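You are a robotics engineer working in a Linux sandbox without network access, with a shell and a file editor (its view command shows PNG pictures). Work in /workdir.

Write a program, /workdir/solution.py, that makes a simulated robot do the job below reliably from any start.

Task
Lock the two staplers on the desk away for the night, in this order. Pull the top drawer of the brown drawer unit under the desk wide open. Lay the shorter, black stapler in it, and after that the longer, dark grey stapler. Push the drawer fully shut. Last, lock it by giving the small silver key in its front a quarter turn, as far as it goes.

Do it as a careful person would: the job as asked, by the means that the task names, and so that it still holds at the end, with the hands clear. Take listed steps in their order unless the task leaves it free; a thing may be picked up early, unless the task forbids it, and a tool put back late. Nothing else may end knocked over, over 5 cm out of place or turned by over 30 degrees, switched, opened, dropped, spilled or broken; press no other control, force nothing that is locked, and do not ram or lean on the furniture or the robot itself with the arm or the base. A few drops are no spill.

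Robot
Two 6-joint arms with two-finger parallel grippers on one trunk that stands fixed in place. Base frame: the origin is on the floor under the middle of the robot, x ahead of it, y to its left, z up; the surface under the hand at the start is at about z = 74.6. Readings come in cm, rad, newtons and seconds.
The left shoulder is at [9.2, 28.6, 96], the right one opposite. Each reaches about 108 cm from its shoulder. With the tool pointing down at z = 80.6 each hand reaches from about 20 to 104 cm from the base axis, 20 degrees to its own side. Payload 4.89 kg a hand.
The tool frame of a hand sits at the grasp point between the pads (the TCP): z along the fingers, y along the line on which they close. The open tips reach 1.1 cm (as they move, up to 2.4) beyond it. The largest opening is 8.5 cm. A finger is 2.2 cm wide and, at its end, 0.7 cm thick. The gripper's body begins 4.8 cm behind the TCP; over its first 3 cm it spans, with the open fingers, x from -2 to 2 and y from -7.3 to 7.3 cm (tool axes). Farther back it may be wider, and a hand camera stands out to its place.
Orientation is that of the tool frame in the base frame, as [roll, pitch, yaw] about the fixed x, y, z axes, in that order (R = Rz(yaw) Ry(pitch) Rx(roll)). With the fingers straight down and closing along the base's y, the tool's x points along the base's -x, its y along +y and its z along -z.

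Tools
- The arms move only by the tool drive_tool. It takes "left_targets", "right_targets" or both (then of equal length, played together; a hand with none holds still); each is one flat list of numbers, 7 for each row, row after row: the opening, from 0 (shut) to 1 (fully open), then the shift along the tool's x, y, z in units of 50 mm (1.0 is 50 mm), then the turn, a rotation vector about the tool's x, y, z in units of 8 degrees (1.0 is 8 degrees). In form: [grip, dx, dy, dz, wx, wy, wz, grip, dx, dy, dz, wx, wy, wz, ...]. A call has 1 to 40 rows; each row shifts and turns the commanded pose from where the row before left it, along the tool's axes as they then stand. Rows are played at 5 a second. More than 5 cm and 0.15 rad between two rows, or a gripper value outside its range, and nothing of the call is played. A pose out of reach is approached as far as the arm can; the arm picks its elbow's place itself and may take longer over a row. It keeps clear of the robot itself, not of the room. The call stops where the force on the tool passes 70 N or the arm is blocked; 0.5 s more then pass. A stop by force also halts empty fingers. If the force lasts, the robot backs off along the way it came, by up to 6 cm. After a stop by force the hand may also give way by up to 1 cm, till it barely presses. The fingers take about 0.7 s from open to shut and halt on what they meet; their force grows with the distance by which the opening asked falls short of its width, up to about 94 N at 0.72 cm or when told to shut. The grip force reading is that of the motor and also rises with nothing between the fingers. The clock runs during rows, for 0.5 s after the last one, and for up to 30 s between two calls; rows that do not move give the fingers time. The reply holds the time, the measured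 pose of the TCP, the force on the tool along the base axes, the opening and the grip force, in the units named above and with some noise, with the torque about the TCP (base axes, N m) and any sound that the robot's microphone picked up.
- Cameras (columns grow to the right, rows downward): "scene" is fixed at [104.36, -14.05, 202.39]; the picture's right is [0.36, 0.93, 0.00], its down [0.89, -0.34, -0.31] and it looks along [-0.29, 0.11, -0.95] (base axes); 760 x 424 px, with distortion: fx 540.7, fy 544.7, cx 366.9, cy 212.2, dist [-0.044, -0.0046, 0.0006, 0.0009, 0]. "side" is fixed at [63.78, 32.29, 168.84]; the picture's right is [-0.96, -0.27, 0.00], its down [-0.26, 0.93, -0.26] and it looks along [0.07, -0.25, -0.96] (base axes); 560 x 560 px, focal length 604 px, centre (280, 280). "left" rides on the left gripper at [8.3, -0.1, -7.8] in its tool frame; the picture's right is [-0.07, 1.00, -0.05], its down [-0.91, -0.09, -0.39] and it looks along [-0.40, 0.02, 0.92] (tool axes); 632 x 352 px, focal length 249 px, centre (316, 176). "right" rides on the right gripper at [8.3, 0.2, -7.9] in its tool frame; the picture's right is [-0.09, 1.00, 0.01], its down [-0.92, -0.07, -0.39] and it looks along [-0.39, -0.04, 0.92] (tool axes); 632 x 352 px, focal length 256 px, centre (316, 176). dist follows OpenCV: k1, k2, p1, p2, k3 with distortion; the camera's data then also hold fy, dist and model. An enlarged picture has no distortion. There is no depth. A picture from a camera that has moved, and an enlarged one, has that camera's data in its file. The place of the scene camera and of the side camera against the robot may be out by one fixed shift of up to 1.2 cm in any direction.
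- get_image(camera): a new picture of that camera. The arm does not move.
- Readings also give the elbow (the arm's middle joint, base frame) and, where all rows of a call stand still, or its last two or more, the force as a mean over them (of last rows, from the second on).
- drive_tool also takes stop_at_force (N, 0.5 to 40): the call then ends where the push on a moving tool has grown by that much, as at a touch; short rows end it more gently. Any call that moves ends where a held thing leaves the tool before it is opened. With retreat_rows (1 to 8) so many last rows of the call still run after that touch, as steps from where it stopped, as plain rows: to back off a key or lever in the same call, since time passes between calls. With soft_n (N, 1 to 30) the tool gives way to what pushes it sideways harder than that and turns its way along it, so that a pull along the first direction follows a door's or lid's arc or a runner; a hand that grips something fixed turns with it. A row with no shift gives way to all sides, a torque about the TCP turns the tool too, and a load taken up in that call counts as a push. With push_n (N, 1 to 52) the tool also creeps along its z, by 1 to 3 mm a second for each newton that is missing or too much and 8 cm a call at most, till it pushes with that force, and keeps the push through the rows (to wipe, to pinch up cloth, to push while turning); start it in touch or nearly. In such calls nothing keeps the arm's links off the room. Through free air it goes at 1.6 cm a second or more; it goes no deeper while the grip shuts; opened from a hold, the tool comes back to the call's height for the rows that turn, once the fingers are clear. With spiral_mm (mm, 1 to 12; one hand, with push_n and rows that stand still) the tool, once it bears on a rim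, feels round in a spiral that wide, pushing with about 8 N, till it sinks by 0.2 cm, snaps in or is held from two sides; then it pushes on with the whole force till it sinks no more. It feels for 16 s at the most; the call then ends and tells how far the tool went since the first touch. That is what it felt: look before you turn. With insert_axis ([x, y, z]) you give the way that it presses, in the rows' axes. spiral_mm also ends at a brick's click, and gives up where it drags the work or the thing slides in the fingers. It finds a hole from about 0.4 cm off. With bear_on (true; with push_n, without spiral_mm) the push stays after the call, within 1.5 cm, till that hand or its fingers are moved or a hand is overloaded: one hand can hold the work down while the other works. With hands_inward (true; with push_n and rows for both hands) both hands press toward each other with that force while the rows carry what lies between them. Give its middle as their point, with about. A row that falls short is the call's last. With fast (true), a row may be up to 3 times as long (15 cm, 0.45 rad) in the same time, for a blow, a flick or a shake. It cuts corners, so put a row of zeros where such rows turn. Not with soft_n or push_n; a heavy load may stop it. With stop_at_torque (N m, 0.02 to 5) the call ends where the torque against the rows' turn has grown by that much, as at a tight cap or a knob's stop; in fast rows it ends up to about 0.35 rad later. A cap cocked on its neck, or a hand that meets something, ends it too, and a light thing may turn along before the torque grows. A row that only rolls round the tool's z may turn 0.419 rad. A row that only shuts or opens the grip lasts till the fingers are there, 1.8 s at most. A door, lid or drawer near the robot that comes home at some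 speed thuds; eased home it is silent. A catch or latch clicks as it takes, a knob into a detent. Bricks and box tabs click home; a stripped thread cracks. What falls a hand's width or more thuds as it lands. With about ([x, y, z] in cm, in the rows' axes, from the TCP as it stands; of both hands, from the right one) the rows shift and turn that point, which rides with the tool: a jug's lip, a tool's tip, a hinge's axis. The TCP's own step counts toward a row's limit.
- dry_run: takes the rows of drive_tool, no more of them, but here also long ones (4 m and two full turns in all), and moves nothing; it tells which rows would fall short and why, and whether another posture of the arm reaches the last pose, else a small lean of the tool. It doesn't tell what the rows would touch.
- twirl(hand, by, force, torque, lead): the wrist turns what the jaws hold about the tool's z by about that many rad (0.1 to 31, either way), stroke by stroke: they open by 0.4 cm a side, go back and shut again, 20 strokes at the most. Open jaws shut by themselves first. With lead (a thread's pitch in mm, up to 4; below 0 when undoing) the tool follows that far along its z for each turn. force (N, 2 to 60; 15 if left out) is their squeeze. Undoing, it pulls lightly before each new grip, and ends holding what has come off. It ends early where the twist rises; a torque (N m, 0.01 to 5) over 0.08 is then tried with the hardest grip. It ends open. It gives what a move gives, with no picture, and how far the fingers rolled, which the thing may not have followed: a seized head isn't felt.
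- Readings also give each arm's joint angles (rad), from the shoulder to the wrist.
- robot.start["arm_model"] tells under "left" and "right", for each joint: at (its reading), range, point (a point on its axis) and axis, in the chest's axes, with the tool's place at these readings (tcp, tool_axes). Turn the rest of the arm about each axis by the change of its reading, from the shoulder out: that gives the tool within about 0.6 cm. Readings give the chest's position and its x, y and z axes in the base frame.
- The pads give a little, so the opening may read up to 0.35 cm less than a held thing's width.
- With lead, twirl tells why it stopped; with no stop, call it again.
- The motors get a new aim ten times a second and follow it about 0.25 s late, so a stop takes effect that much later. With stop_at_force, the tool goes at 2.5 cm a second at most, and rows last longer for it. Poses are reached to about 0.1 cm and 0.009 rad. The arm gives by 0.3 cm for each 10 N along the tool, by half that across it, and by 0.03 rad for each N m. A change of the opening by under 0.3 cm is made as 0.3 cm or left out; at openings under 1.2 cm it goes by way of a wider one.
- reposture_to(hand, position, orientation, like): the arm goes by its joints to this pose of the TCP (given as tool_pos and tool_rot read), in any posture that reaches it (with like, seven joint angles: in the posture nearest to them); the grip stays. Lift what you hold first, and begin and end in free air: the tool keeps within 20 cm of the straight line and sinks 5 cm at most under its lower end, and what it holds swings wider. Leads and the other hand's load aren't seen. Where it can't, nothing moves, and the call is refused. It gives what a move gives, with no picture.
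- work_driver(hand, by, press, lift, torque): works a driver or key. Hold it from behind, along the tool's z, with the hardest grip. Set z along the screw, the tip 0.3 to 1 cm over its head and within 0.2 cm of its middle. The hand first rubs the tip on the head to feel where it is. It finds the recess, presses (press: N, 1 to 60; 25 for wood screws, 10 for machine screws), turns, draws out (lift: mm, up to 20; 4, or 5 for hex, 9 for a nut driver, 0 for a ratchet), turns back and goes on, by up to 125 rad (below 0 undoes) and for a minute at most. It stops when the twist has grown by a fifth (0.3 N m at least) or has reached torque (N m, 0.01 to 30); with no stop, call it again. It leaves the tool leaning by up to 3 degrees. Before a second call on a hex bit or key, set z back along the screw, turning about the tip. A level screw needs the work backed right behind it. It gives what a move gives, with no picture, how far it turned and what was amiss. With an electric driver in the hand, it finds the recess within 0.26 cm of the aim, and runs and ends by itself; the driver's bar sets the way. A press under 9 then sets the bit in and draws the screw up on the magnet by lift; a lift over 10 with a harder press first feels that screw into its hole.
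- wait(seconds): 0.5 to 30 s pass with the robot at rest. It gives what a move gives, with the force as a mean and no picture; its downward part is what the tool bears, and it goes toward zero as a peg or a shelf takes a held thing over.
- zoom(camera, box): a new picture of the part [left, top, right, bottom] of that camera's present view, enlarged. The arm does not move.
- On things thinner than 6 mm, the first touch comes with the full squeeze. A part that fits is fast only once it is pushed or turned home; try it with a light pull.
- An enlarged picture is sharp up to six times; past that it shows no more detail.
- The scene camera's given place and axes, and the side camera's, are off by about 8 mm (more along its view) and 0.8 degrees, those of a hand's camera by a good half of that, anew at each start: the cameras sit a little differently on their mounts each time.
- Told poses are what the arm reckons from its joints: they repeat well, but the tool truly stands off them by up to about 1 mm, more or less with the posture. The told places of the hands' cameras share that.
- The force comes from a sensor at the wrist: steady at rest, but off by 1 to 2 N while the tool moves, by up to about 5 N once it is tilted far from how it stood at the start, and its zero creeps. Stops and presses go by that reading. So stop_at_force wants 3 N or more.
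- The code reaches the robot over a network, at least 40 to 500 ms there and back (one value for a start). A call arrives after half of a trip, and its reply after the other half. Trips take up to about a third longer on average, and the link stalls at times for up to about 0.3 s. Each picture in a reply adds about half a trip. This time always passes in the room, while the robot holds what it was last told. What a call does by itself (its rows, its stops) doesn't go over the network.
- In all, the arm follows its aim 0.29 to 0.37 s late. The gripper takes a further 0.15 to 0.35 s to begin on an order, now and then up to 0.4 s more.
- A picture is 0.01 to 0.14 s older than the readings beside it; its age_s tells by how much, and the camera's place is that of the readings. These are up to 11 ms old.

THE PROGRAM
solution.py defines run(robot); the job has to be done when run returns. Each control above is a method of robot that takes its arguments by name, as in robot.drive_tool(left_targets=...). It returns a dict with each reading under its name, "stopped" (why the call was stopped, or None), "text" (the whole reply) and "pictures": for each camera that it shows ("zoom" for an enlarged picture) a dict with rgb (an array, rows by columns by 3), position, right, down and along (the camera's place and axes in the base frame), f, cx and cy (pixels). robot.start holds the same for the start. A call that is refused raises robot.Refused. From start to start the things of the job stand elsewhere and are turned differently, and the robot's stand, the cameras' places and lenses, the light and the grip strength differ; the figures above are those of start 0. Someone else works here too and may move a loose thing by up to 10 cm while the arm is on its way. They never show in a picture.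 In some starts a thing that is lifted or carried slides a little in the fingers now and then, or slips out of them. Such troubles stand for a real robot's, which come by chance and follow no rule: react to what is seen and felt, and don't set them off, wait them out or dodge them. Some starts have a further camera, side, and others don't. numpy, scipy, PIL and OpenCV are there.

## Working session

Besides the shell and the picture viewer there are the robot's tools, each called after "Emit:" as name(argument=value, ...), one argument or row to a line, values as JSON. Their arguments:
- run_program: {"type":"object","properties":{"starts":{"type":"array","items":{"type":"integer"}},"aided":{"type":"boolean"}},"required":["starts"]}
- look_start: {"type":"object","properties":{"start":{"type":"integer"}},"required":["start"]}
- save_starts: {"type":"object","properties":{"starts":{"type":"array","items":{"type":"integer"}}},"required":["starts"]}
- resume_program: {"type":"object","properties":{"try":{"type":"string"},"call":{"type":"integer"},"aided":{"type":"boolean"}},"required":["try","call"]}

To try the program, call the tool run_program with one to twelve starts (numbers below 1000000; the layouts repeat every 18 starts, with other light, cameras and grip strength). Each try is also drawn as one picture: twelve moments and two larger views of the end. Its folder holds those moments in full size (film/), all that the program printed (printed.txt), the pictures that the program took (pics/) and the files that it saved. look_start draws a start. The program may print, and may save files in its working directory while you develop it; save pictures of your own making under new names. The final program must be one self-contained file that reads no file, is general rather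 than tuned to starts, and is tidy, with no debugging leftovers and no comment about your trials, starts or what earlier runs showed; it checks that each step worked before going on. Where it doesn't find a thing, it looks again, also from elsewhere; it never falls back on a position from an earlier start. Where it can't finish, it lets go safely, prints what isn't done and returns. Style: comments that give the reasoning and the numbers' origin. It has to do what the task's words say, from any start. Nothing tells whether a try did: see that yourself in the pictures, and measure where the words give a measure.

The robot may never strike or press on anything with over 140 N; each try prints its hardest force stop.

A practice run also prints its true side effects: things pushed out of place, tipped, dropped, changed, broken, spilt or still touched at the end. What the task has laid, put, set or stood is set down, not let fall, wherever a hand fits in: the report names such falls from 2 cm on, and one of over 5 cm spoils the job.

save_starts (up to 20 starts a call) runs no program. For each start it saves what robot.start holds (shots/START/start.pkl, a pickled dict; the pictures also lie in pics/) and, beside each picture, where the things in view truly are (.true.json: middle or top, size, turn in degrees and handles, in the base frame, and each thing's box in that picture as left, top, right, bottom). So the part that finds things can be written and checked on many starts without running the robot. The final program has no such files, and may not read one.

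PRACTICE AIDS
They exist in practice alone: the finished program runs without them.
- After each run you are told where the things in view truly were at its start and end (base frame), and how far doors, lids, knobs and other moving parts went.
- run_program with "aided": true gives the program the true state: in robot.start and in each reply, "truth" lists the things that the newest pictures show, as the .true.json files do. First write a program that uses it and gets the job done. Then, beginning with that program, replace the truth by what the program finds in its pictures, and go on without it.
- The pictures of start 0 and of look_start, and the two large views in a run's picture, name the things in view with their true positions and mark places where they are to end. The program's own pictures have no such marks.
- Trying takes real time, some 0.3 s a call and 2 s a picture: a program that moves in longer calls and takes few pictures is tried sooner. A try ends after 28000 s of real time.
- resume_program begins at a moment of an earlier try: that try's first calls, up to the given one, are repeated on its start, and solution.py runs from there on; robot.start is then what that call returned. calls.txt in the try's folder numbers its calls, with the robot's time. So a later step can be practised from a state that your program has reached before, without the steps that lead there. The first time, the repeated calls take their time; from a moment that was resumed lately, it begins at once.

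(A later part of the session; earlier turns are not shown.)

View /workdir/dev/m_scene_a.png

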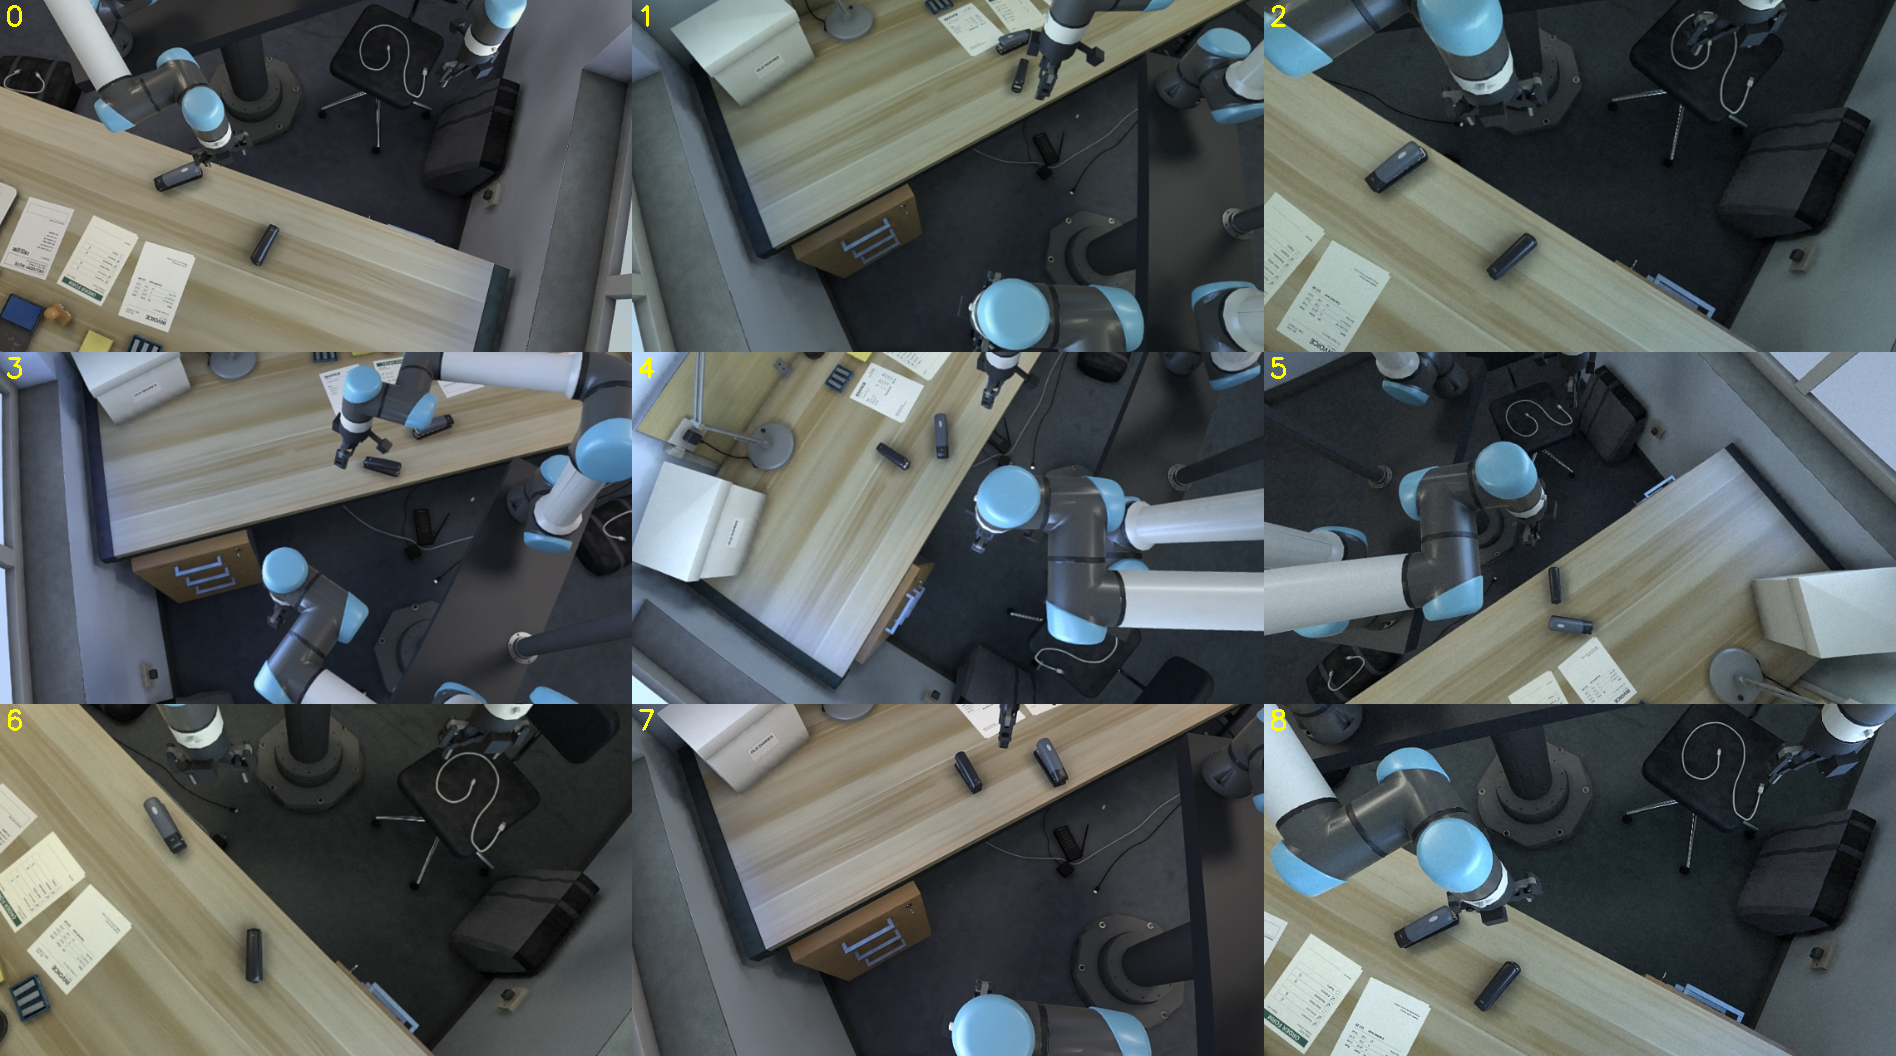

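View /workdir/dev/m_scene_b.png

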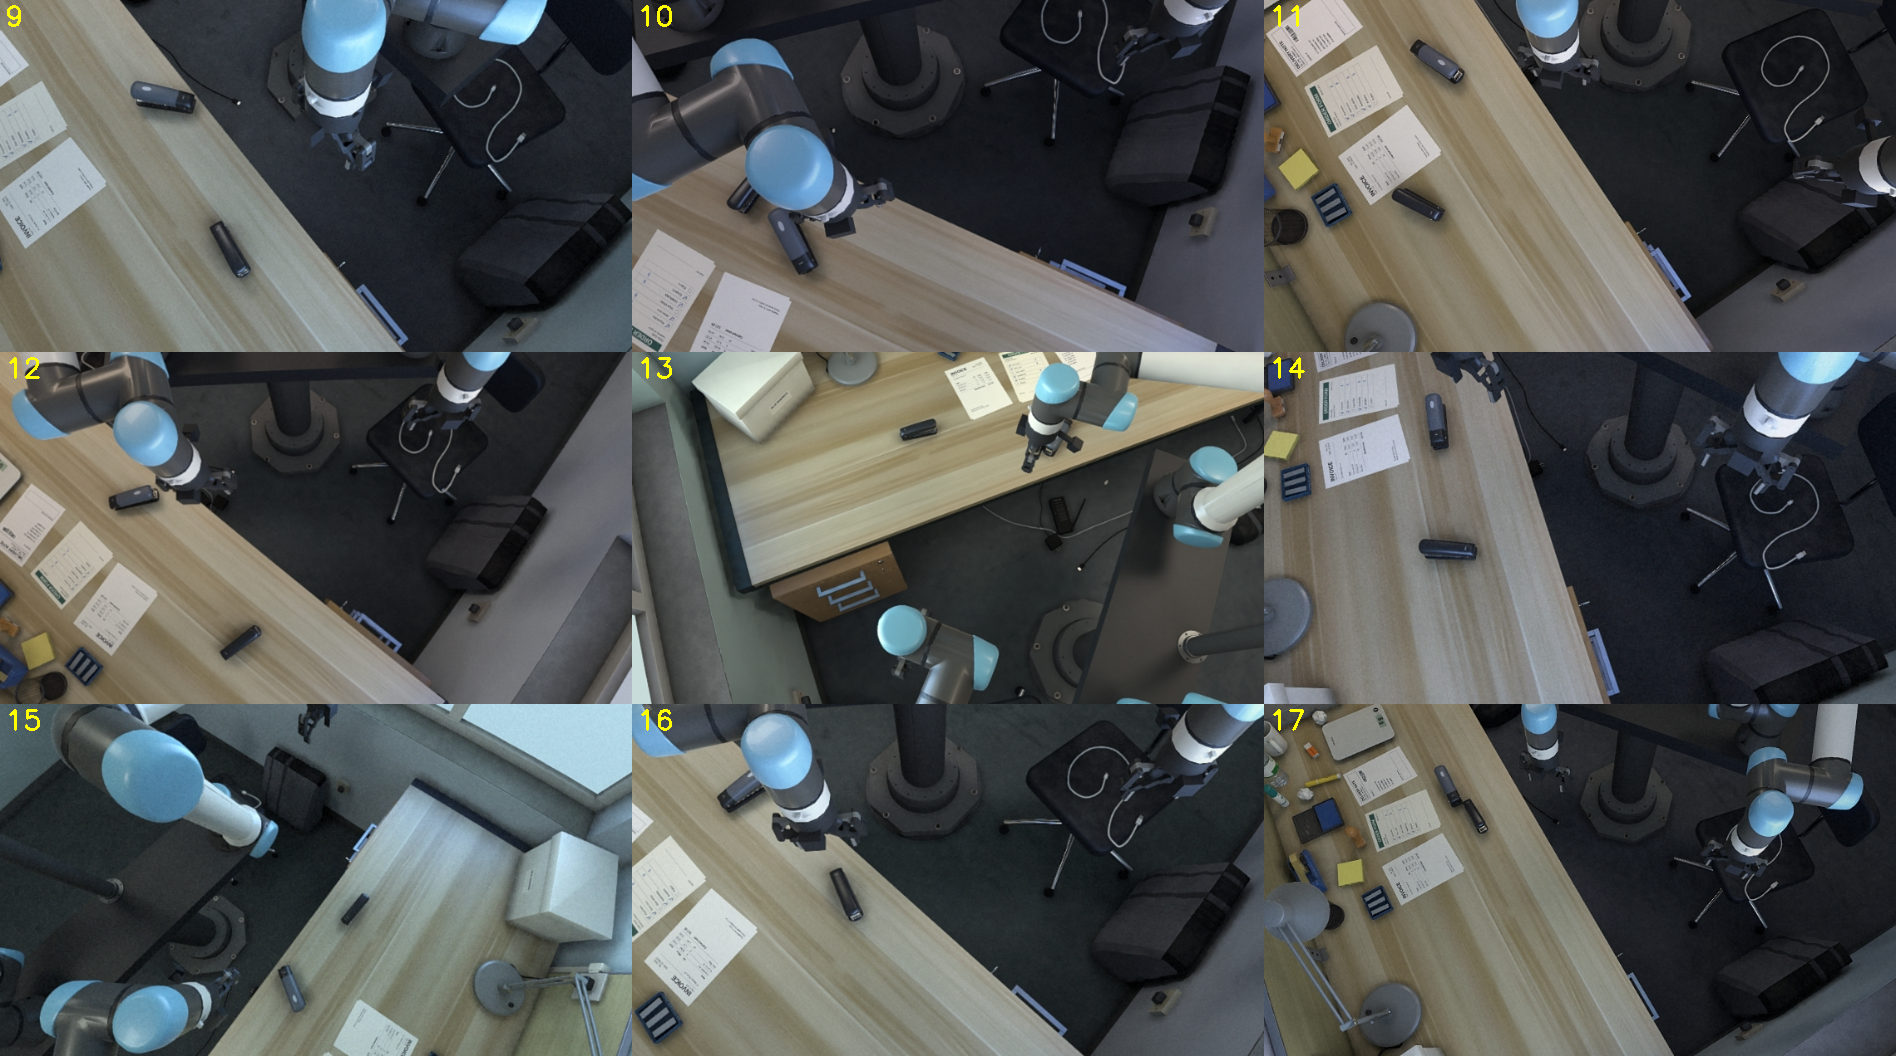

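View /workdir/dev/m_left_a.png

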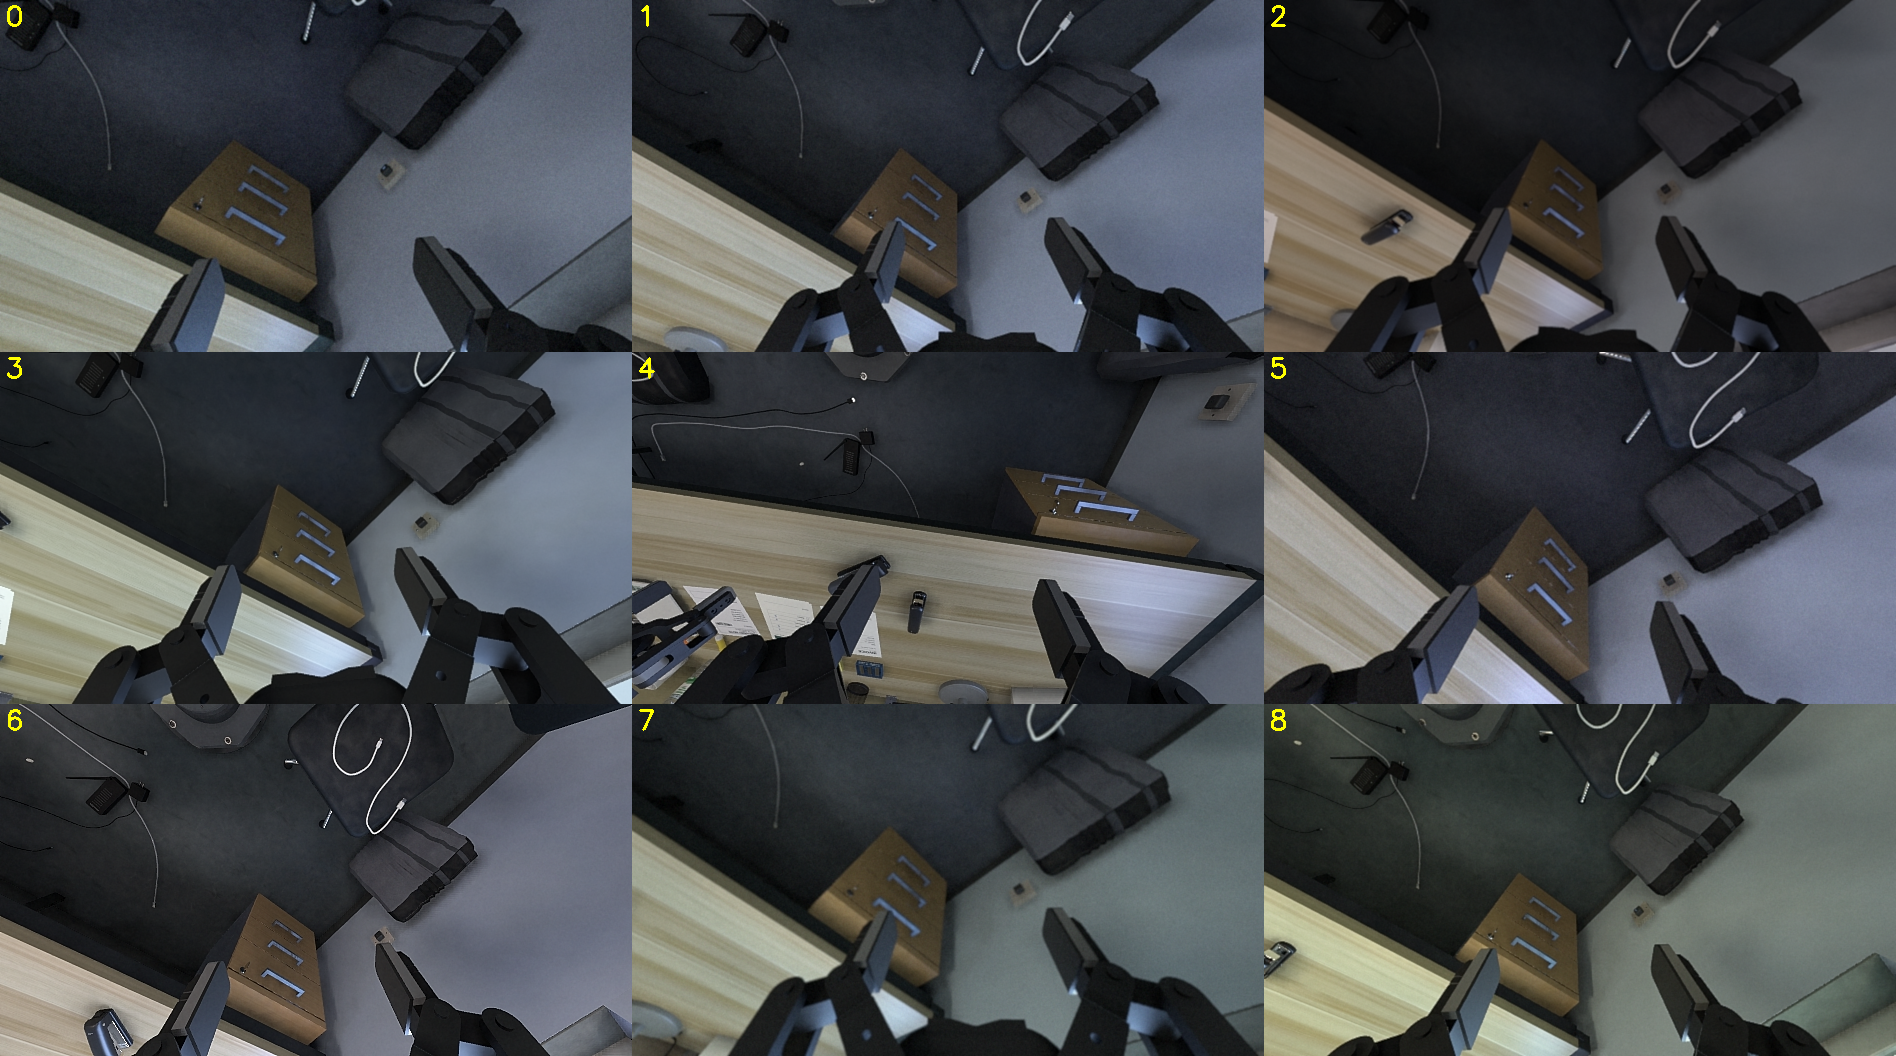

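View /workdir/dev/m_side_b.png

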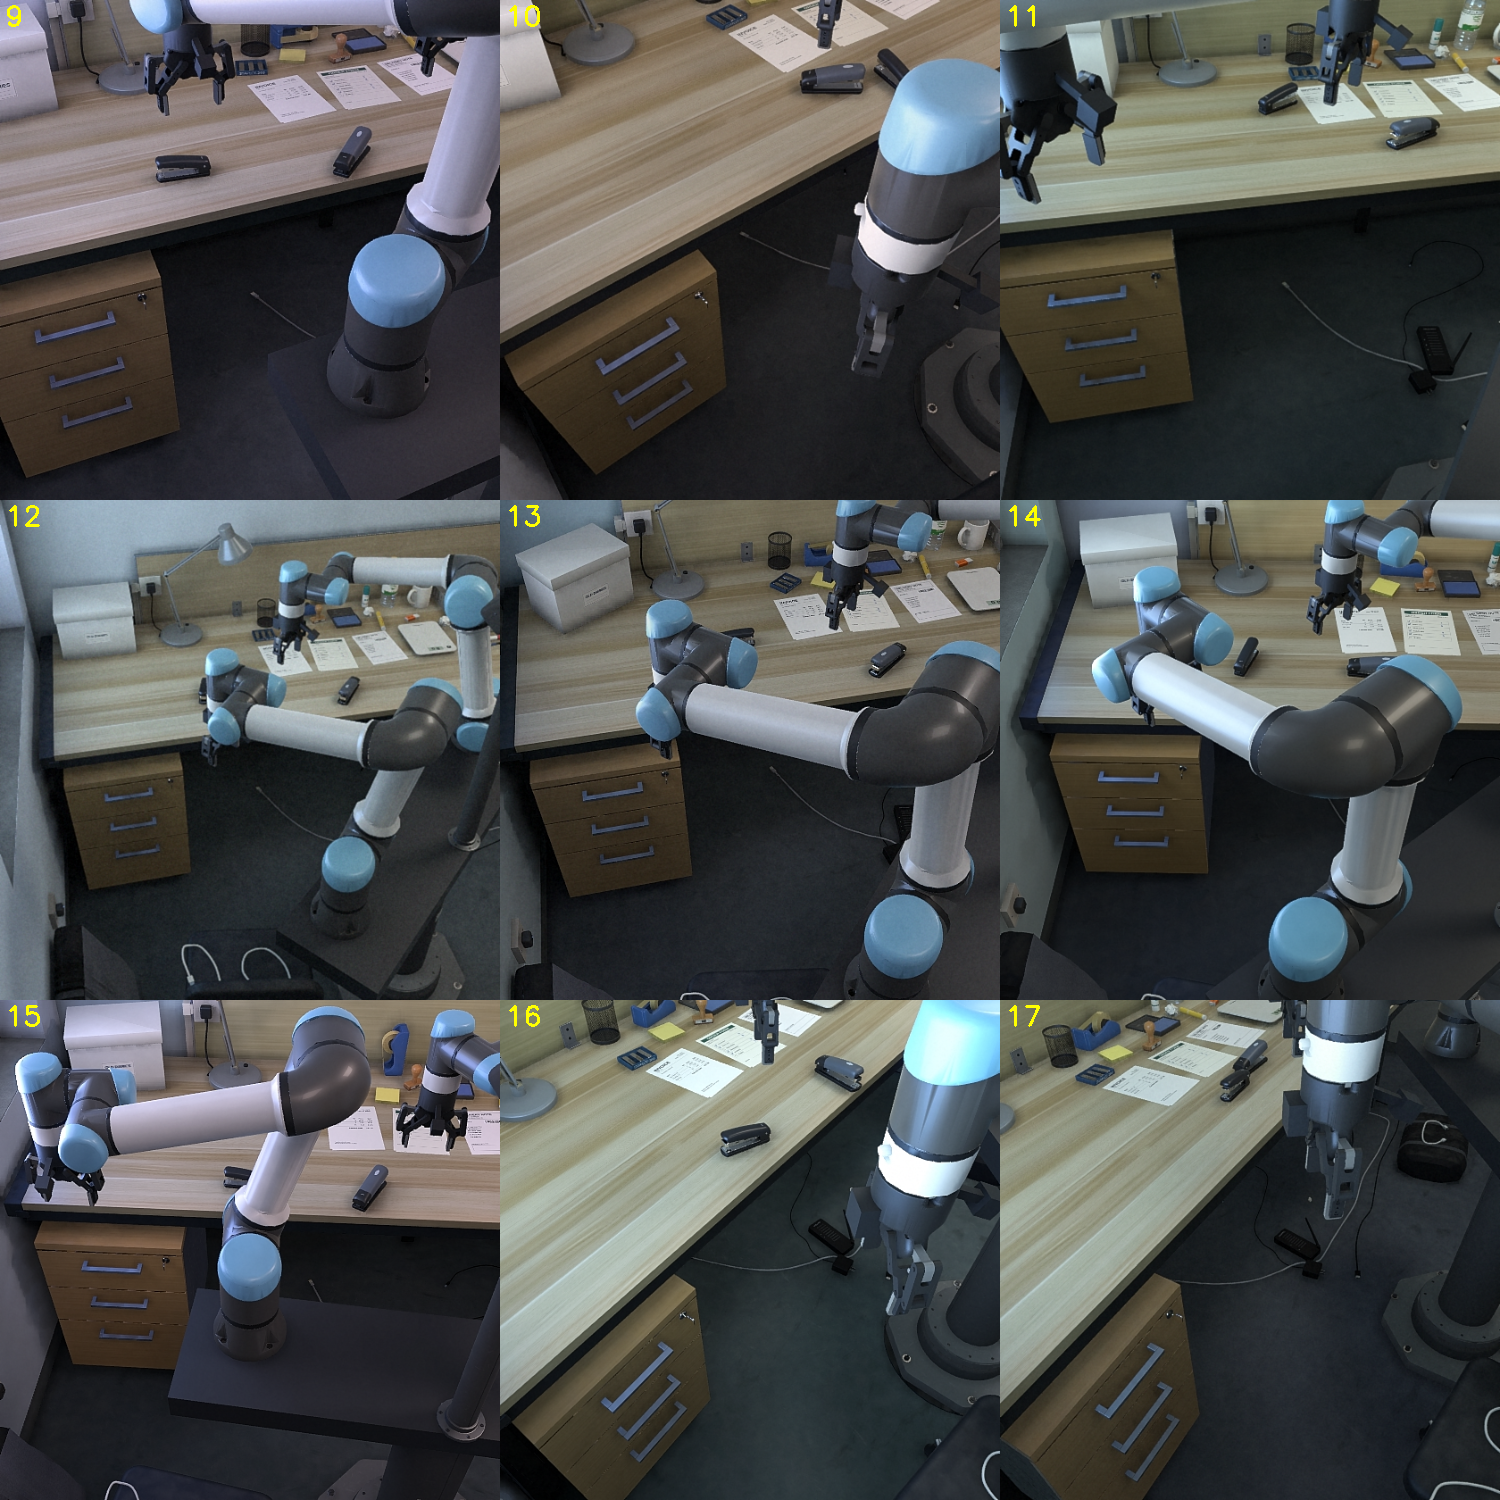

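Emit:
save_starts(
  starts=[18,19,20,21,22,23,24,25,26,27,28,29,30,31,32,33,34,35,36,51],
)

```text
shots/18: start.pkl, pics/000_scene.true.json, pics/000_right.true.json, pics/000_left.true.json, pics/000_side.true.json
shots/19: start.pkl, pics/000_scene.true.json, pics/000_right.true.json, pics/000_left.true.json, pics/000_side.true.json
shots/20: start.pkl, pics/000_scene.true.json, pics/000_right.true.json, pics/000_left.true.json, pics/000_side.true.json
shots/21: start.pkl, pics/000_scene.true.json, pics/000_right.true.json, pics/000_left.true.json, pics/000_side.true.json
shots/22: start.pkl, pics/000_scene.true.json, pics/000_right.true.json, pics/000_left.true.json, pics/000_side.true.json
shots/23: start.pkl, pics/000_scene.true.json, pics/000_right.true.json, pics/000_left.true.json, pics/000_side.true.json
shots/24: start.pkl, pics/000_scene.true.json, pics/000_right.true.json, pics/000_left.true.json, pics/000_side.true.json
shots/25: start.pkl, pics/000_scene.true.json, pics/000_right.true.json, pics/000_left.true.json, pics/000_side.true.json
shots/26: start.pkl, pics/000_scene.true.json, pics/000_right.true.json, pics/000_left.true.json, pics/000_side.true.json
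shots/27: start.pkl, pics/000_scene.true.json, pics/000_right.true.json, pics/000_left.true.json, pics/000_side.true.json
shots/28: start.pkl, pics/000_scene.true.json, pics/000_right.true.json, pics/000_left.true.json, pics/000_side.true.json
shots/29: start.pkl, pics/000_scene.true.json, pics/000_right.true.json, pics/000_left.true.json, pics/000_side.true.json
shots/30: start.pkl, pics/000_scene.true.json, pics/000_right.true.json, pics/000_left.true.json, pics/000_side.true.json
shots/31: start.pkl, pics/000_scene.true.json, pics/000_right.true.json, pics/000_left.true.json, pics/000_side.true.json
shots/32: start.pkl, pics/000_scene.true.json, pics/000_right.true.json, pics/000_left.true.json, pics/000_side.true.json
shots/33: start.pkl, pics/000_scene.true.json, pics/000_right.true.json, pics/000_left.true.json, pics/000_side.true.json
shots/34: start.pkl, pics/000_scene.true.json, pics/000_right.true.json, pics/000_left.true.json, pics/000_side.true.json
shots/35: start.pkl, pics/000_scene.true.json, pics/000_right.true.json, pics/000_left.true.json, pics/000_side.true.json
shots/36: start.pkl, pics/000_scene.true.json, pics/000_right.true.json, pics/000_left.true.json, pics/000_side.true.json
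shots/51: start.pkl, pics/000_scene.true.json, pics/000_right.true.json, pics/000_left.true.json, pics/000_side.true.json
```

```bash
cd /workdir; cat > dev/common.py <<'E'
import pickle,json,sys,numpy as np,glob,os,cv2
np.set_printoptions(precision=2,suppress=True,linewidth=200)
def starts(): return sorted(int(x) for x in os.listdir('/workdir/shots'))
def load(s):
    d=pickle.load(open(f'/workdir/shots/{s}/start.pkl','rb'))
    T={t['name']:t for t in json.load(open(f'/workdir/shots/{s}/pics/000_scene.true.json'))['things']}
    return d,T
def frame(T):
    """origin top handle (z=desk top); a out of drawer, u left"""
    D=T['top drawer'];K=T['drawer key']
    ax=np.array(D['axis'],float); ax/=np.linalg.norm(ax)
    h=np.array(D['handles'][0])-ax*D['now']
    u=np.array([ax[1],-ax[0],0])
    return h,ax,u
E
cat > dev/summ2.py <<'E'
from common import *
for s in sorted(starts(),key=lambda s:(s%18,s)):
    d,T=load(s); h,ax,u=frame(T)
    rel=lambda p:np.round([(np.array(p)-h)@ax,(np.array(p)-h)@u]).astype(int).tolist()
    B=T['black stapler'];G=T['grey stapler']
    L=np.array([6,42,0]);R=np.array([6,-42,0])
    dist=lambda p,b:int(np.linalg.norm((np.array(p)-b)[:2]))
    P=d['pictures']
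    print(s,h,'Lb',rel(L),'Rb',rel(R),'B',rel(B['centre']),B['size'][1],dist(B['centre'],L),dist(B['centre'],R),'G',rel(G['centre']),G['size'][1],dist(G['centre'],L),dist(G['centre'],R),'f',P['left']['f'],P['left'].get('model'),P['right']['f'],P['right'].get('model'),len(P))
E
cd dev; python3 summ2.py
```

```text
0 [94.1 28.4 55.3] Lb [75, -48] Rb [20, -111] B [-22, -41] 11.8 97 81 G [-12, -73] 13.8 90 50 f 248.9 None 256.5 None 4
18 [94.1 28.4 55.3] Lb [75, -48] Rb [20, -111] B [-22, -41] 11.8 97 81 G [-12, -73] 13.8 90 50 f 221.8 None 211.1 None 4
36 [94.1 28.4 55.3] Lb [75, -48] Rb [20, -111] B [-22, -41] 11.8 97 81 G [-12, -73] 13.8 90 50 f 208.8 None 231.2 None 4
1 [94.1 22.3 56.4] Lb [75, -50] Rb [15, -108] B [-16, -67] 11.8 93 51 G [-29, -74] 13.8 106 55 f 205.5 None 220.3 None 4
19 [94.1 22.3 56.4] Lb [75, -50] Rb [15, -108] B [-16, -67] 11.8 93 51 G [-29, -74] 13.8 106 55 f 233.4 None 237.6 None 4
2 [90.9 33.4 56.3] Lb [69, -50] Rb [14, -113] B [-15, -39] 11.8 84 78 G [-12, -71] 13.8 84 49 f 216.5 None 244.8 None 4
20 [90.9 33.4 56.3] Lb [69, -50] Rb [14, -113] B [-15, -39] 11.8 84 78 G [-12, -71] 13.8 84 49 f 211.2 None 223.3 None 4
3 [90.5 25.3 56.2] Lb [72, -47] Rb [14, -107] B [-11, -67] 11.8 86 47 G [-21, -88] 13.8 102 39 f 238.3 None 227.3 None 4
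21 [90.5 25.3 56.2] Lb [72, -47] Rb [14, -107] B [-11, -67] 11.8 86 47 G [-21, -88] 13.8 102 39 f 232.4 None 223.7 None 4
4 [55.6 83.5 56.4] Lb [46, -46] Rb [38, -129] B [-27, -47] 11.8 72 104 G [-17, -61] 13.8 64 88 f 211.4 None 229.9 None 4
22 [55.6 83.5 56.4] Lb [46, -46] Rb [38, -129] B [-27, -47] 11.8 72 104 G [-17, -61] 13.8 64 88 f 210.9 None 255.6 None 4
5 [96.5 20.5 54.9] Lb [77, -53] Rb [14, -109] B [-11, -61] 11.8 87 54 G [-24, -64] 13.8 101 59 f 239.5 None 253.2 None 4
23 [96.5 20.5 54.9] Lb [77, -53] Rb [14, -109] B [-11, -61] 11.8 87 54 G [-24, -64] 13.8 101 59 f 254.5 None 243.6 None 4
6 [103.6  21.6  55.1] Lb [82, -56] Rb [22, -114] B [-16, -33] 11.8 100 89 G [-10, -71] 13.8 93 53 f 205.8 None 214.2 None 4
24 [103.6  21.6  55.1] Lb [82, -56] Rb [22, -114] B [-16, -33] 11.8 100 89 G [-10, -71] 13.8 93 53 f 252.7 None 251.0 None 4
7 [99.8 12.8 54.7] Lb [82, -55] Rb [16, -107] B [-22, -47] 11.8 104 71 G [-13, -69] 13.8 96 48 f 218.8 None 208.2 None 4
25 [99.8 12.8 54.7] Lb [82, -55] Rb [16, -107] B [-22, -47] 11.8 104 71 G [-13, -69] 13.8 96 48 f 206.6 None 214.3 None 4
8 [93.2 35.2 55.3] Lb [70, -53] Rb [14, -116] B [-21, -48] 11.8 91 76 G [-18, -68] 13.8 88 57 f 207.0 None 211.8 None 4
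26 [93.2 35.2 55.3] Lb [70, -53] Rb [14, -116] B [-21, -48] 11.8 91 76 G [-18, -68] 13.8 88 57 f 214.2 None 208.6 None 4
9 [55.7 81.1 55.9] Lb [48, -42] Rb [43, -125] B [-19, -30] 11.8 67 114 G [-11, -67] 13.8 64 79 f 253.2 None 230.9 None 4
27 [55.7 81.1 55.9] Lb [48, -42] Rb [43, -125] B [-19, -30] 11.8 67 114 G [-11, -67] 13.8 64 79 f 237.1 None 222.0 None 4
10 [86.5 33.5 55. ] Lb [68, -43] Rb [16, -109] B [-15, -77] 11.8 89 44 G [-21, -64] 13.8 91 58 f 221.4 None 222.0 None 4
28 [86.5 33.5 55. ] Lb [68, -43] Rb [16, -109] B [-15, -77] 11.8 89 44 G [-21, -64] 13.8 91 58 f 224.9 None 234.6 None 4
11 [90.7 21.3 55. ] Lb [74, -46] Rb [14, -105] B [-42, -51] 11.8 116 78 G [-20, -78] 13.8 100 43 f 233.8 None 225.4 None 4
29 [90.7 21.3 55. ] Lb [74, -46] Rb [14, -105] B [-42, -51] 11.8 116 78 G [-20, -78] 13.8 100 43 f 232.3 None 208.0 None 4
12 [96.  28.9 55.9] Lb [77, -49] Rb [21, -113] B [-26, -32] 11.8 104 93 G [-16, -83] 13.8 98 47 f 230.0 None 255.4 None 4
30 [96.  28.9 55.9] Lb [77, -49] Rb [21, -113] B [-26, -32] 11.8 104 93 G [-16, -82] 13.8 98 47 f 247.4 None 244.0 None 4
13 [94.  18.7 55.1] Lb [78, -47] Rb [18, -105] B [-33, -41] 11.8 111 82 G [-15, -82] 13.8 99 40 f 237.5 None 260.6 None 4
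31 [94.  18.7 55.1] Lb [78, -47] Rb [18, -105] B [-33, -41] 11.8 111 82 G [-15, -82] 13.8 99 40 f 233.9 None 235.3 None 4
14 [87.4 32.  55.3] Lb [69, -44] Rb [16, -109] B [-27, -32] 11.8 96 87 G [-23, -66] 13.8 94 57 f 223.2 None 254.3 None 4
32 [87.4 32.  55.3] Lb [69, -44] Rb [16, -109] B [-27, -32] 11.8 96 87 G [-23, -67] 13.8 94 57 f 205.7 None 236.9 None 4
15 [39.2 85.6 56.4] Lb [37, -40] Rb [45, -124] B [-15, -36] 11.8 51 106 G [-13, -69] 13.8 57 79 f 256.0 None 223.7 None 4
33 [39.2 85.6 56.4] Lb [37, -40] Rb [45, -124] B [-15, -36] 11.8 51 106 G [-13, -69] 13.8 57 79 f 226.4 None 210.7 None 4
51 [39.2 85.6 56.4] Lb [37, -40] Rb [45, -124] B [-15, -36] 11.8 51 106 G [-13, -69] 13.8 57 79 f 225.6 None 208.2 None 4
16 [95.3 24.6 55.2] Lb [74, -52] Rb [14, -111] B [-13, -50] 11.8 87 66 G [-11, -86] 13.8 91 34 f 243.6 None 207.3 None 4
34 [95.3 24.5 55.2] Lb [74, -52] Rb [14, -110] B [-13, -50] 11.8 87 66 G [-11, -86] 13.8 91 34 f 244.3 None 211.7 None 4
17 [97.3 37.7 56.3] Lb [74, -53] Rb [23, -119] B [-21, -73] 11.8 97 63 G [-24, -88] 13.8 104 56 f 214.7 None 222.0 None 4
35 [97.3 37.7 56.3] Lb [74, -53] Rb [23, -119] B [-21, -73] 11.8 97 63 G [-24, -88] 13.8 104 56 f 249.9 None 217.7 None 4
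```

```bash
cd /workdir/dev; cat >> common.py <<'E'
def project(p,X):
    X=np.asarray(X,float)-p['position']
    z=X@p['along']; x=X@p['right']/z; y=X@p['down']/z
    if 'dist' in p and p['dist'] is not None:
        k1,k2,p1,p2,k3=p['dist']; r2=np.minimum(x*x+y*y,1.5); k=1+k1*r2+k2*r2**2+k3*r2**3
        x,y=x*k+2*p1*x*y+p2*(r2+2*x*x),y*k+p1*(r2+2*y*y)+2*p2*x*y
    uv=np.stack([p['cx']+p['f']*x,p['cy']+p.get('fy',p['f'])*y],-1)
    uv[z<=0]=-1e4
    return uv
def ortho(p,G):
    uv=project(p,G).astype(np.float32)-0.5
    H,W=p['rgb'].shape[:2]
    ok=(uv[...,0]>=0)&(uv[...,0]<=W-1)&(uv[...,1]>=0)&(uv[...,1]<=H-1)
    return cv2.remap(p['rgb'],uv[...,0],uv[...,1],cv2.INTER_LINEAR),ok
E
cat > room.py <<'E'
from common import *
import warnings; warnings.simplefilter('ignore')
print({(load(s)[0]['pictures']['scene'].get('model'),load(s)[0]['pictures']['side'].get('model')) for s in starts()})
A,U=np.meshgrid(np.arange(-90,130,.3),np.arange(60,-150,-.3),indexing='ij')
outs=[]
for dz in (19.3,-8):
    st=[]
    for s in starts()[:24]:
        d,T=load(s);h,ax,u=frame(T)
        G=h+A[...,None]*ax+U[...,None]*u+[0,0,dz]
        for c in ('scene','side'):
            im,ok=ortho(d['pictures'][c],G); im=im.astype(np.float16); im[~ok]=np.nan; st.append(im)
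    m=np.nan_to_num(np.nanmedian(np.array(st),0).astype(np.float32))
    m=(255*(m/255)**.6).astype(np.uint8)[:,:,::-1].copy()
    for a in range(-80,130,20):
        y=int((a+90)/.3); cv2.line(m,(0,y),(m.shape[1],y),(0,200,200),1); cv2.putText(m,str(a),(0,y),0,.45,(0,255,255))
    for a in range(40,-150,-20):
        x=int((60-a)/.3); cv2.line(m,(x,0),(x,m.shape[0]),(0,200,200),1); cv2.putText(m,str(a),(x,12),0,.45,(0,255,255))
    outs.append(m)
cv2.imwrite('room.png',np.hstack(outs))
E
python3 room.py
```

```text
{('radial', None)}
```

View /workdir/dev/room.png

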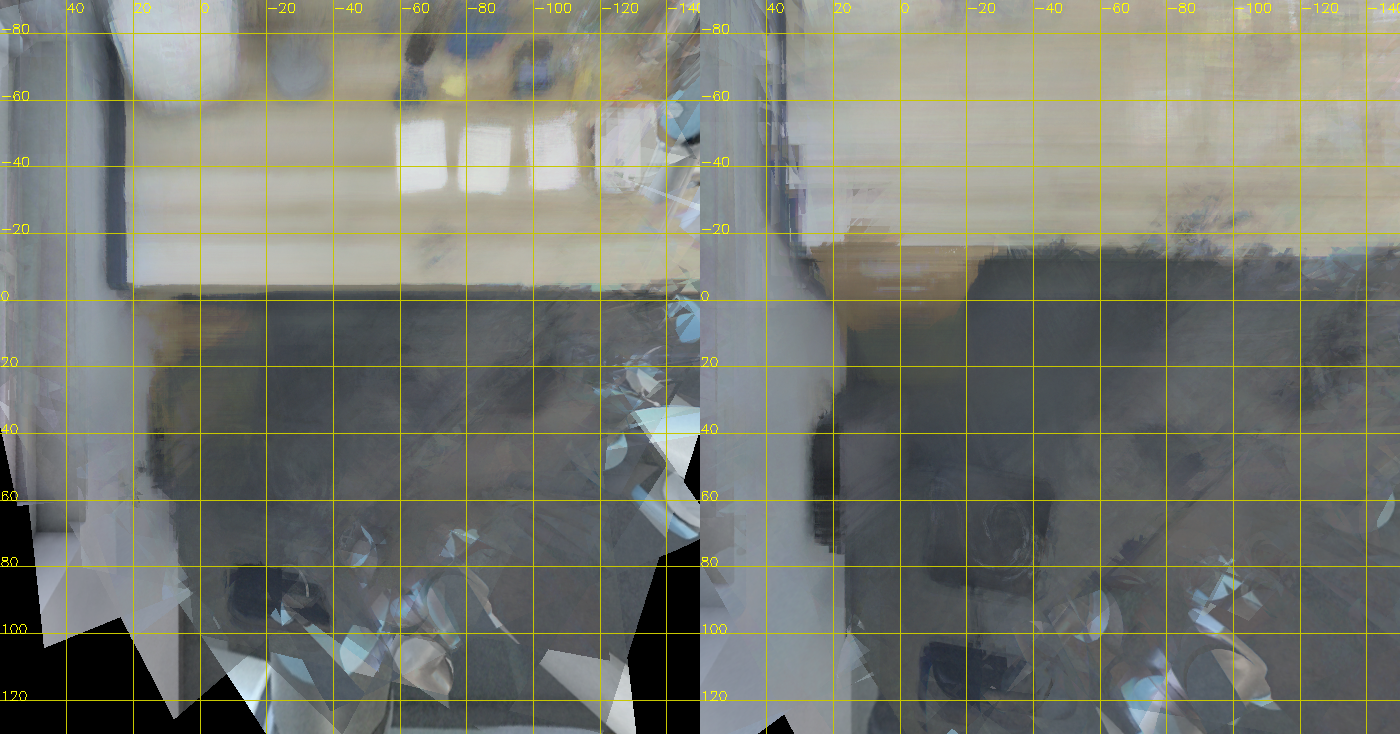

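```bash
cd /workdir/dev; cat > room2.py <<'E'
from common import *
import warnings; warnings.simplefilter('ignore')
def grid(m,a0,u0,st,step=20,sa=1):
    m=(255*(m/255)**.5).astype(np.uint8)[:,:,::-1].copy()
    for a in range(-200,200,step):
        y=int(sa*(a-a0)/st); cv2.line(m,(0,y),(m.shape[1],y),(0,160,160),1); cv2.putText(m,str(a),(0,y),0,.4,(0,255,255))
        x=int((u0-a)/st); cv2.line(m,(x,0),(x,m.shape[0]),(0,160,160),1); cv2.putText(m,str(a),(x,12),0,.4,(0,255,255))
    return m
X,Y=np.meshgrid(np.arange(40,-50,-.25),np.arange(75,-75,-.25),indexing='ij')
st=[]
for s in starts():
    d,T=load(s)
    for c in ('scene','side'):
        im,ok=ortho(d['pictures'][c],np.stack([X,Y,X*0+79.7],-1)); im=im.astype(np.float16); im[~ok]=np.nan; st.append(im)
m=grid(np.nan_to_num(np.nanmedian(np.array(st),0).astype(np.float32)),40,75,.25,10,-1)
outs=[m]
# plane sweeps for chair / suitcase with the same layout
A,U=np.meshgrid(np.arange(20,128,.3),np.arange(40,-60,-.3),indexing='ij')
row=[]
for dz in (-25,-18,-11,-4,25):
    st=[]
    for s in starts():
        d,T=load(s);h,ax,u=frame(T)
        G=h+A[...,None]*ax+U[...,None]*u+[0,0,dz]
        for c in ('scene','left','side'):
            im,ok=ortho(d['pictures'][c],G); im=im.astype(np.float16); im[~ok]=np.nan; st.append(im)
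    outs.append(grid(np.nan_to_num(np.nanmedian(np.array(st),0).astype(np.float32)),20,40,.3)[:360])
r1=np.hstack(outs[:2]); r2=np.hstack(outs[2:])
cv2.imwrite('room2.png',np.vstack([np.pad(r1,((0,0),(0,r2.shape[1]-r1.shape[1]),(0,0))),r2]))
E
python3 room2.py
```

```text
(no output)
```

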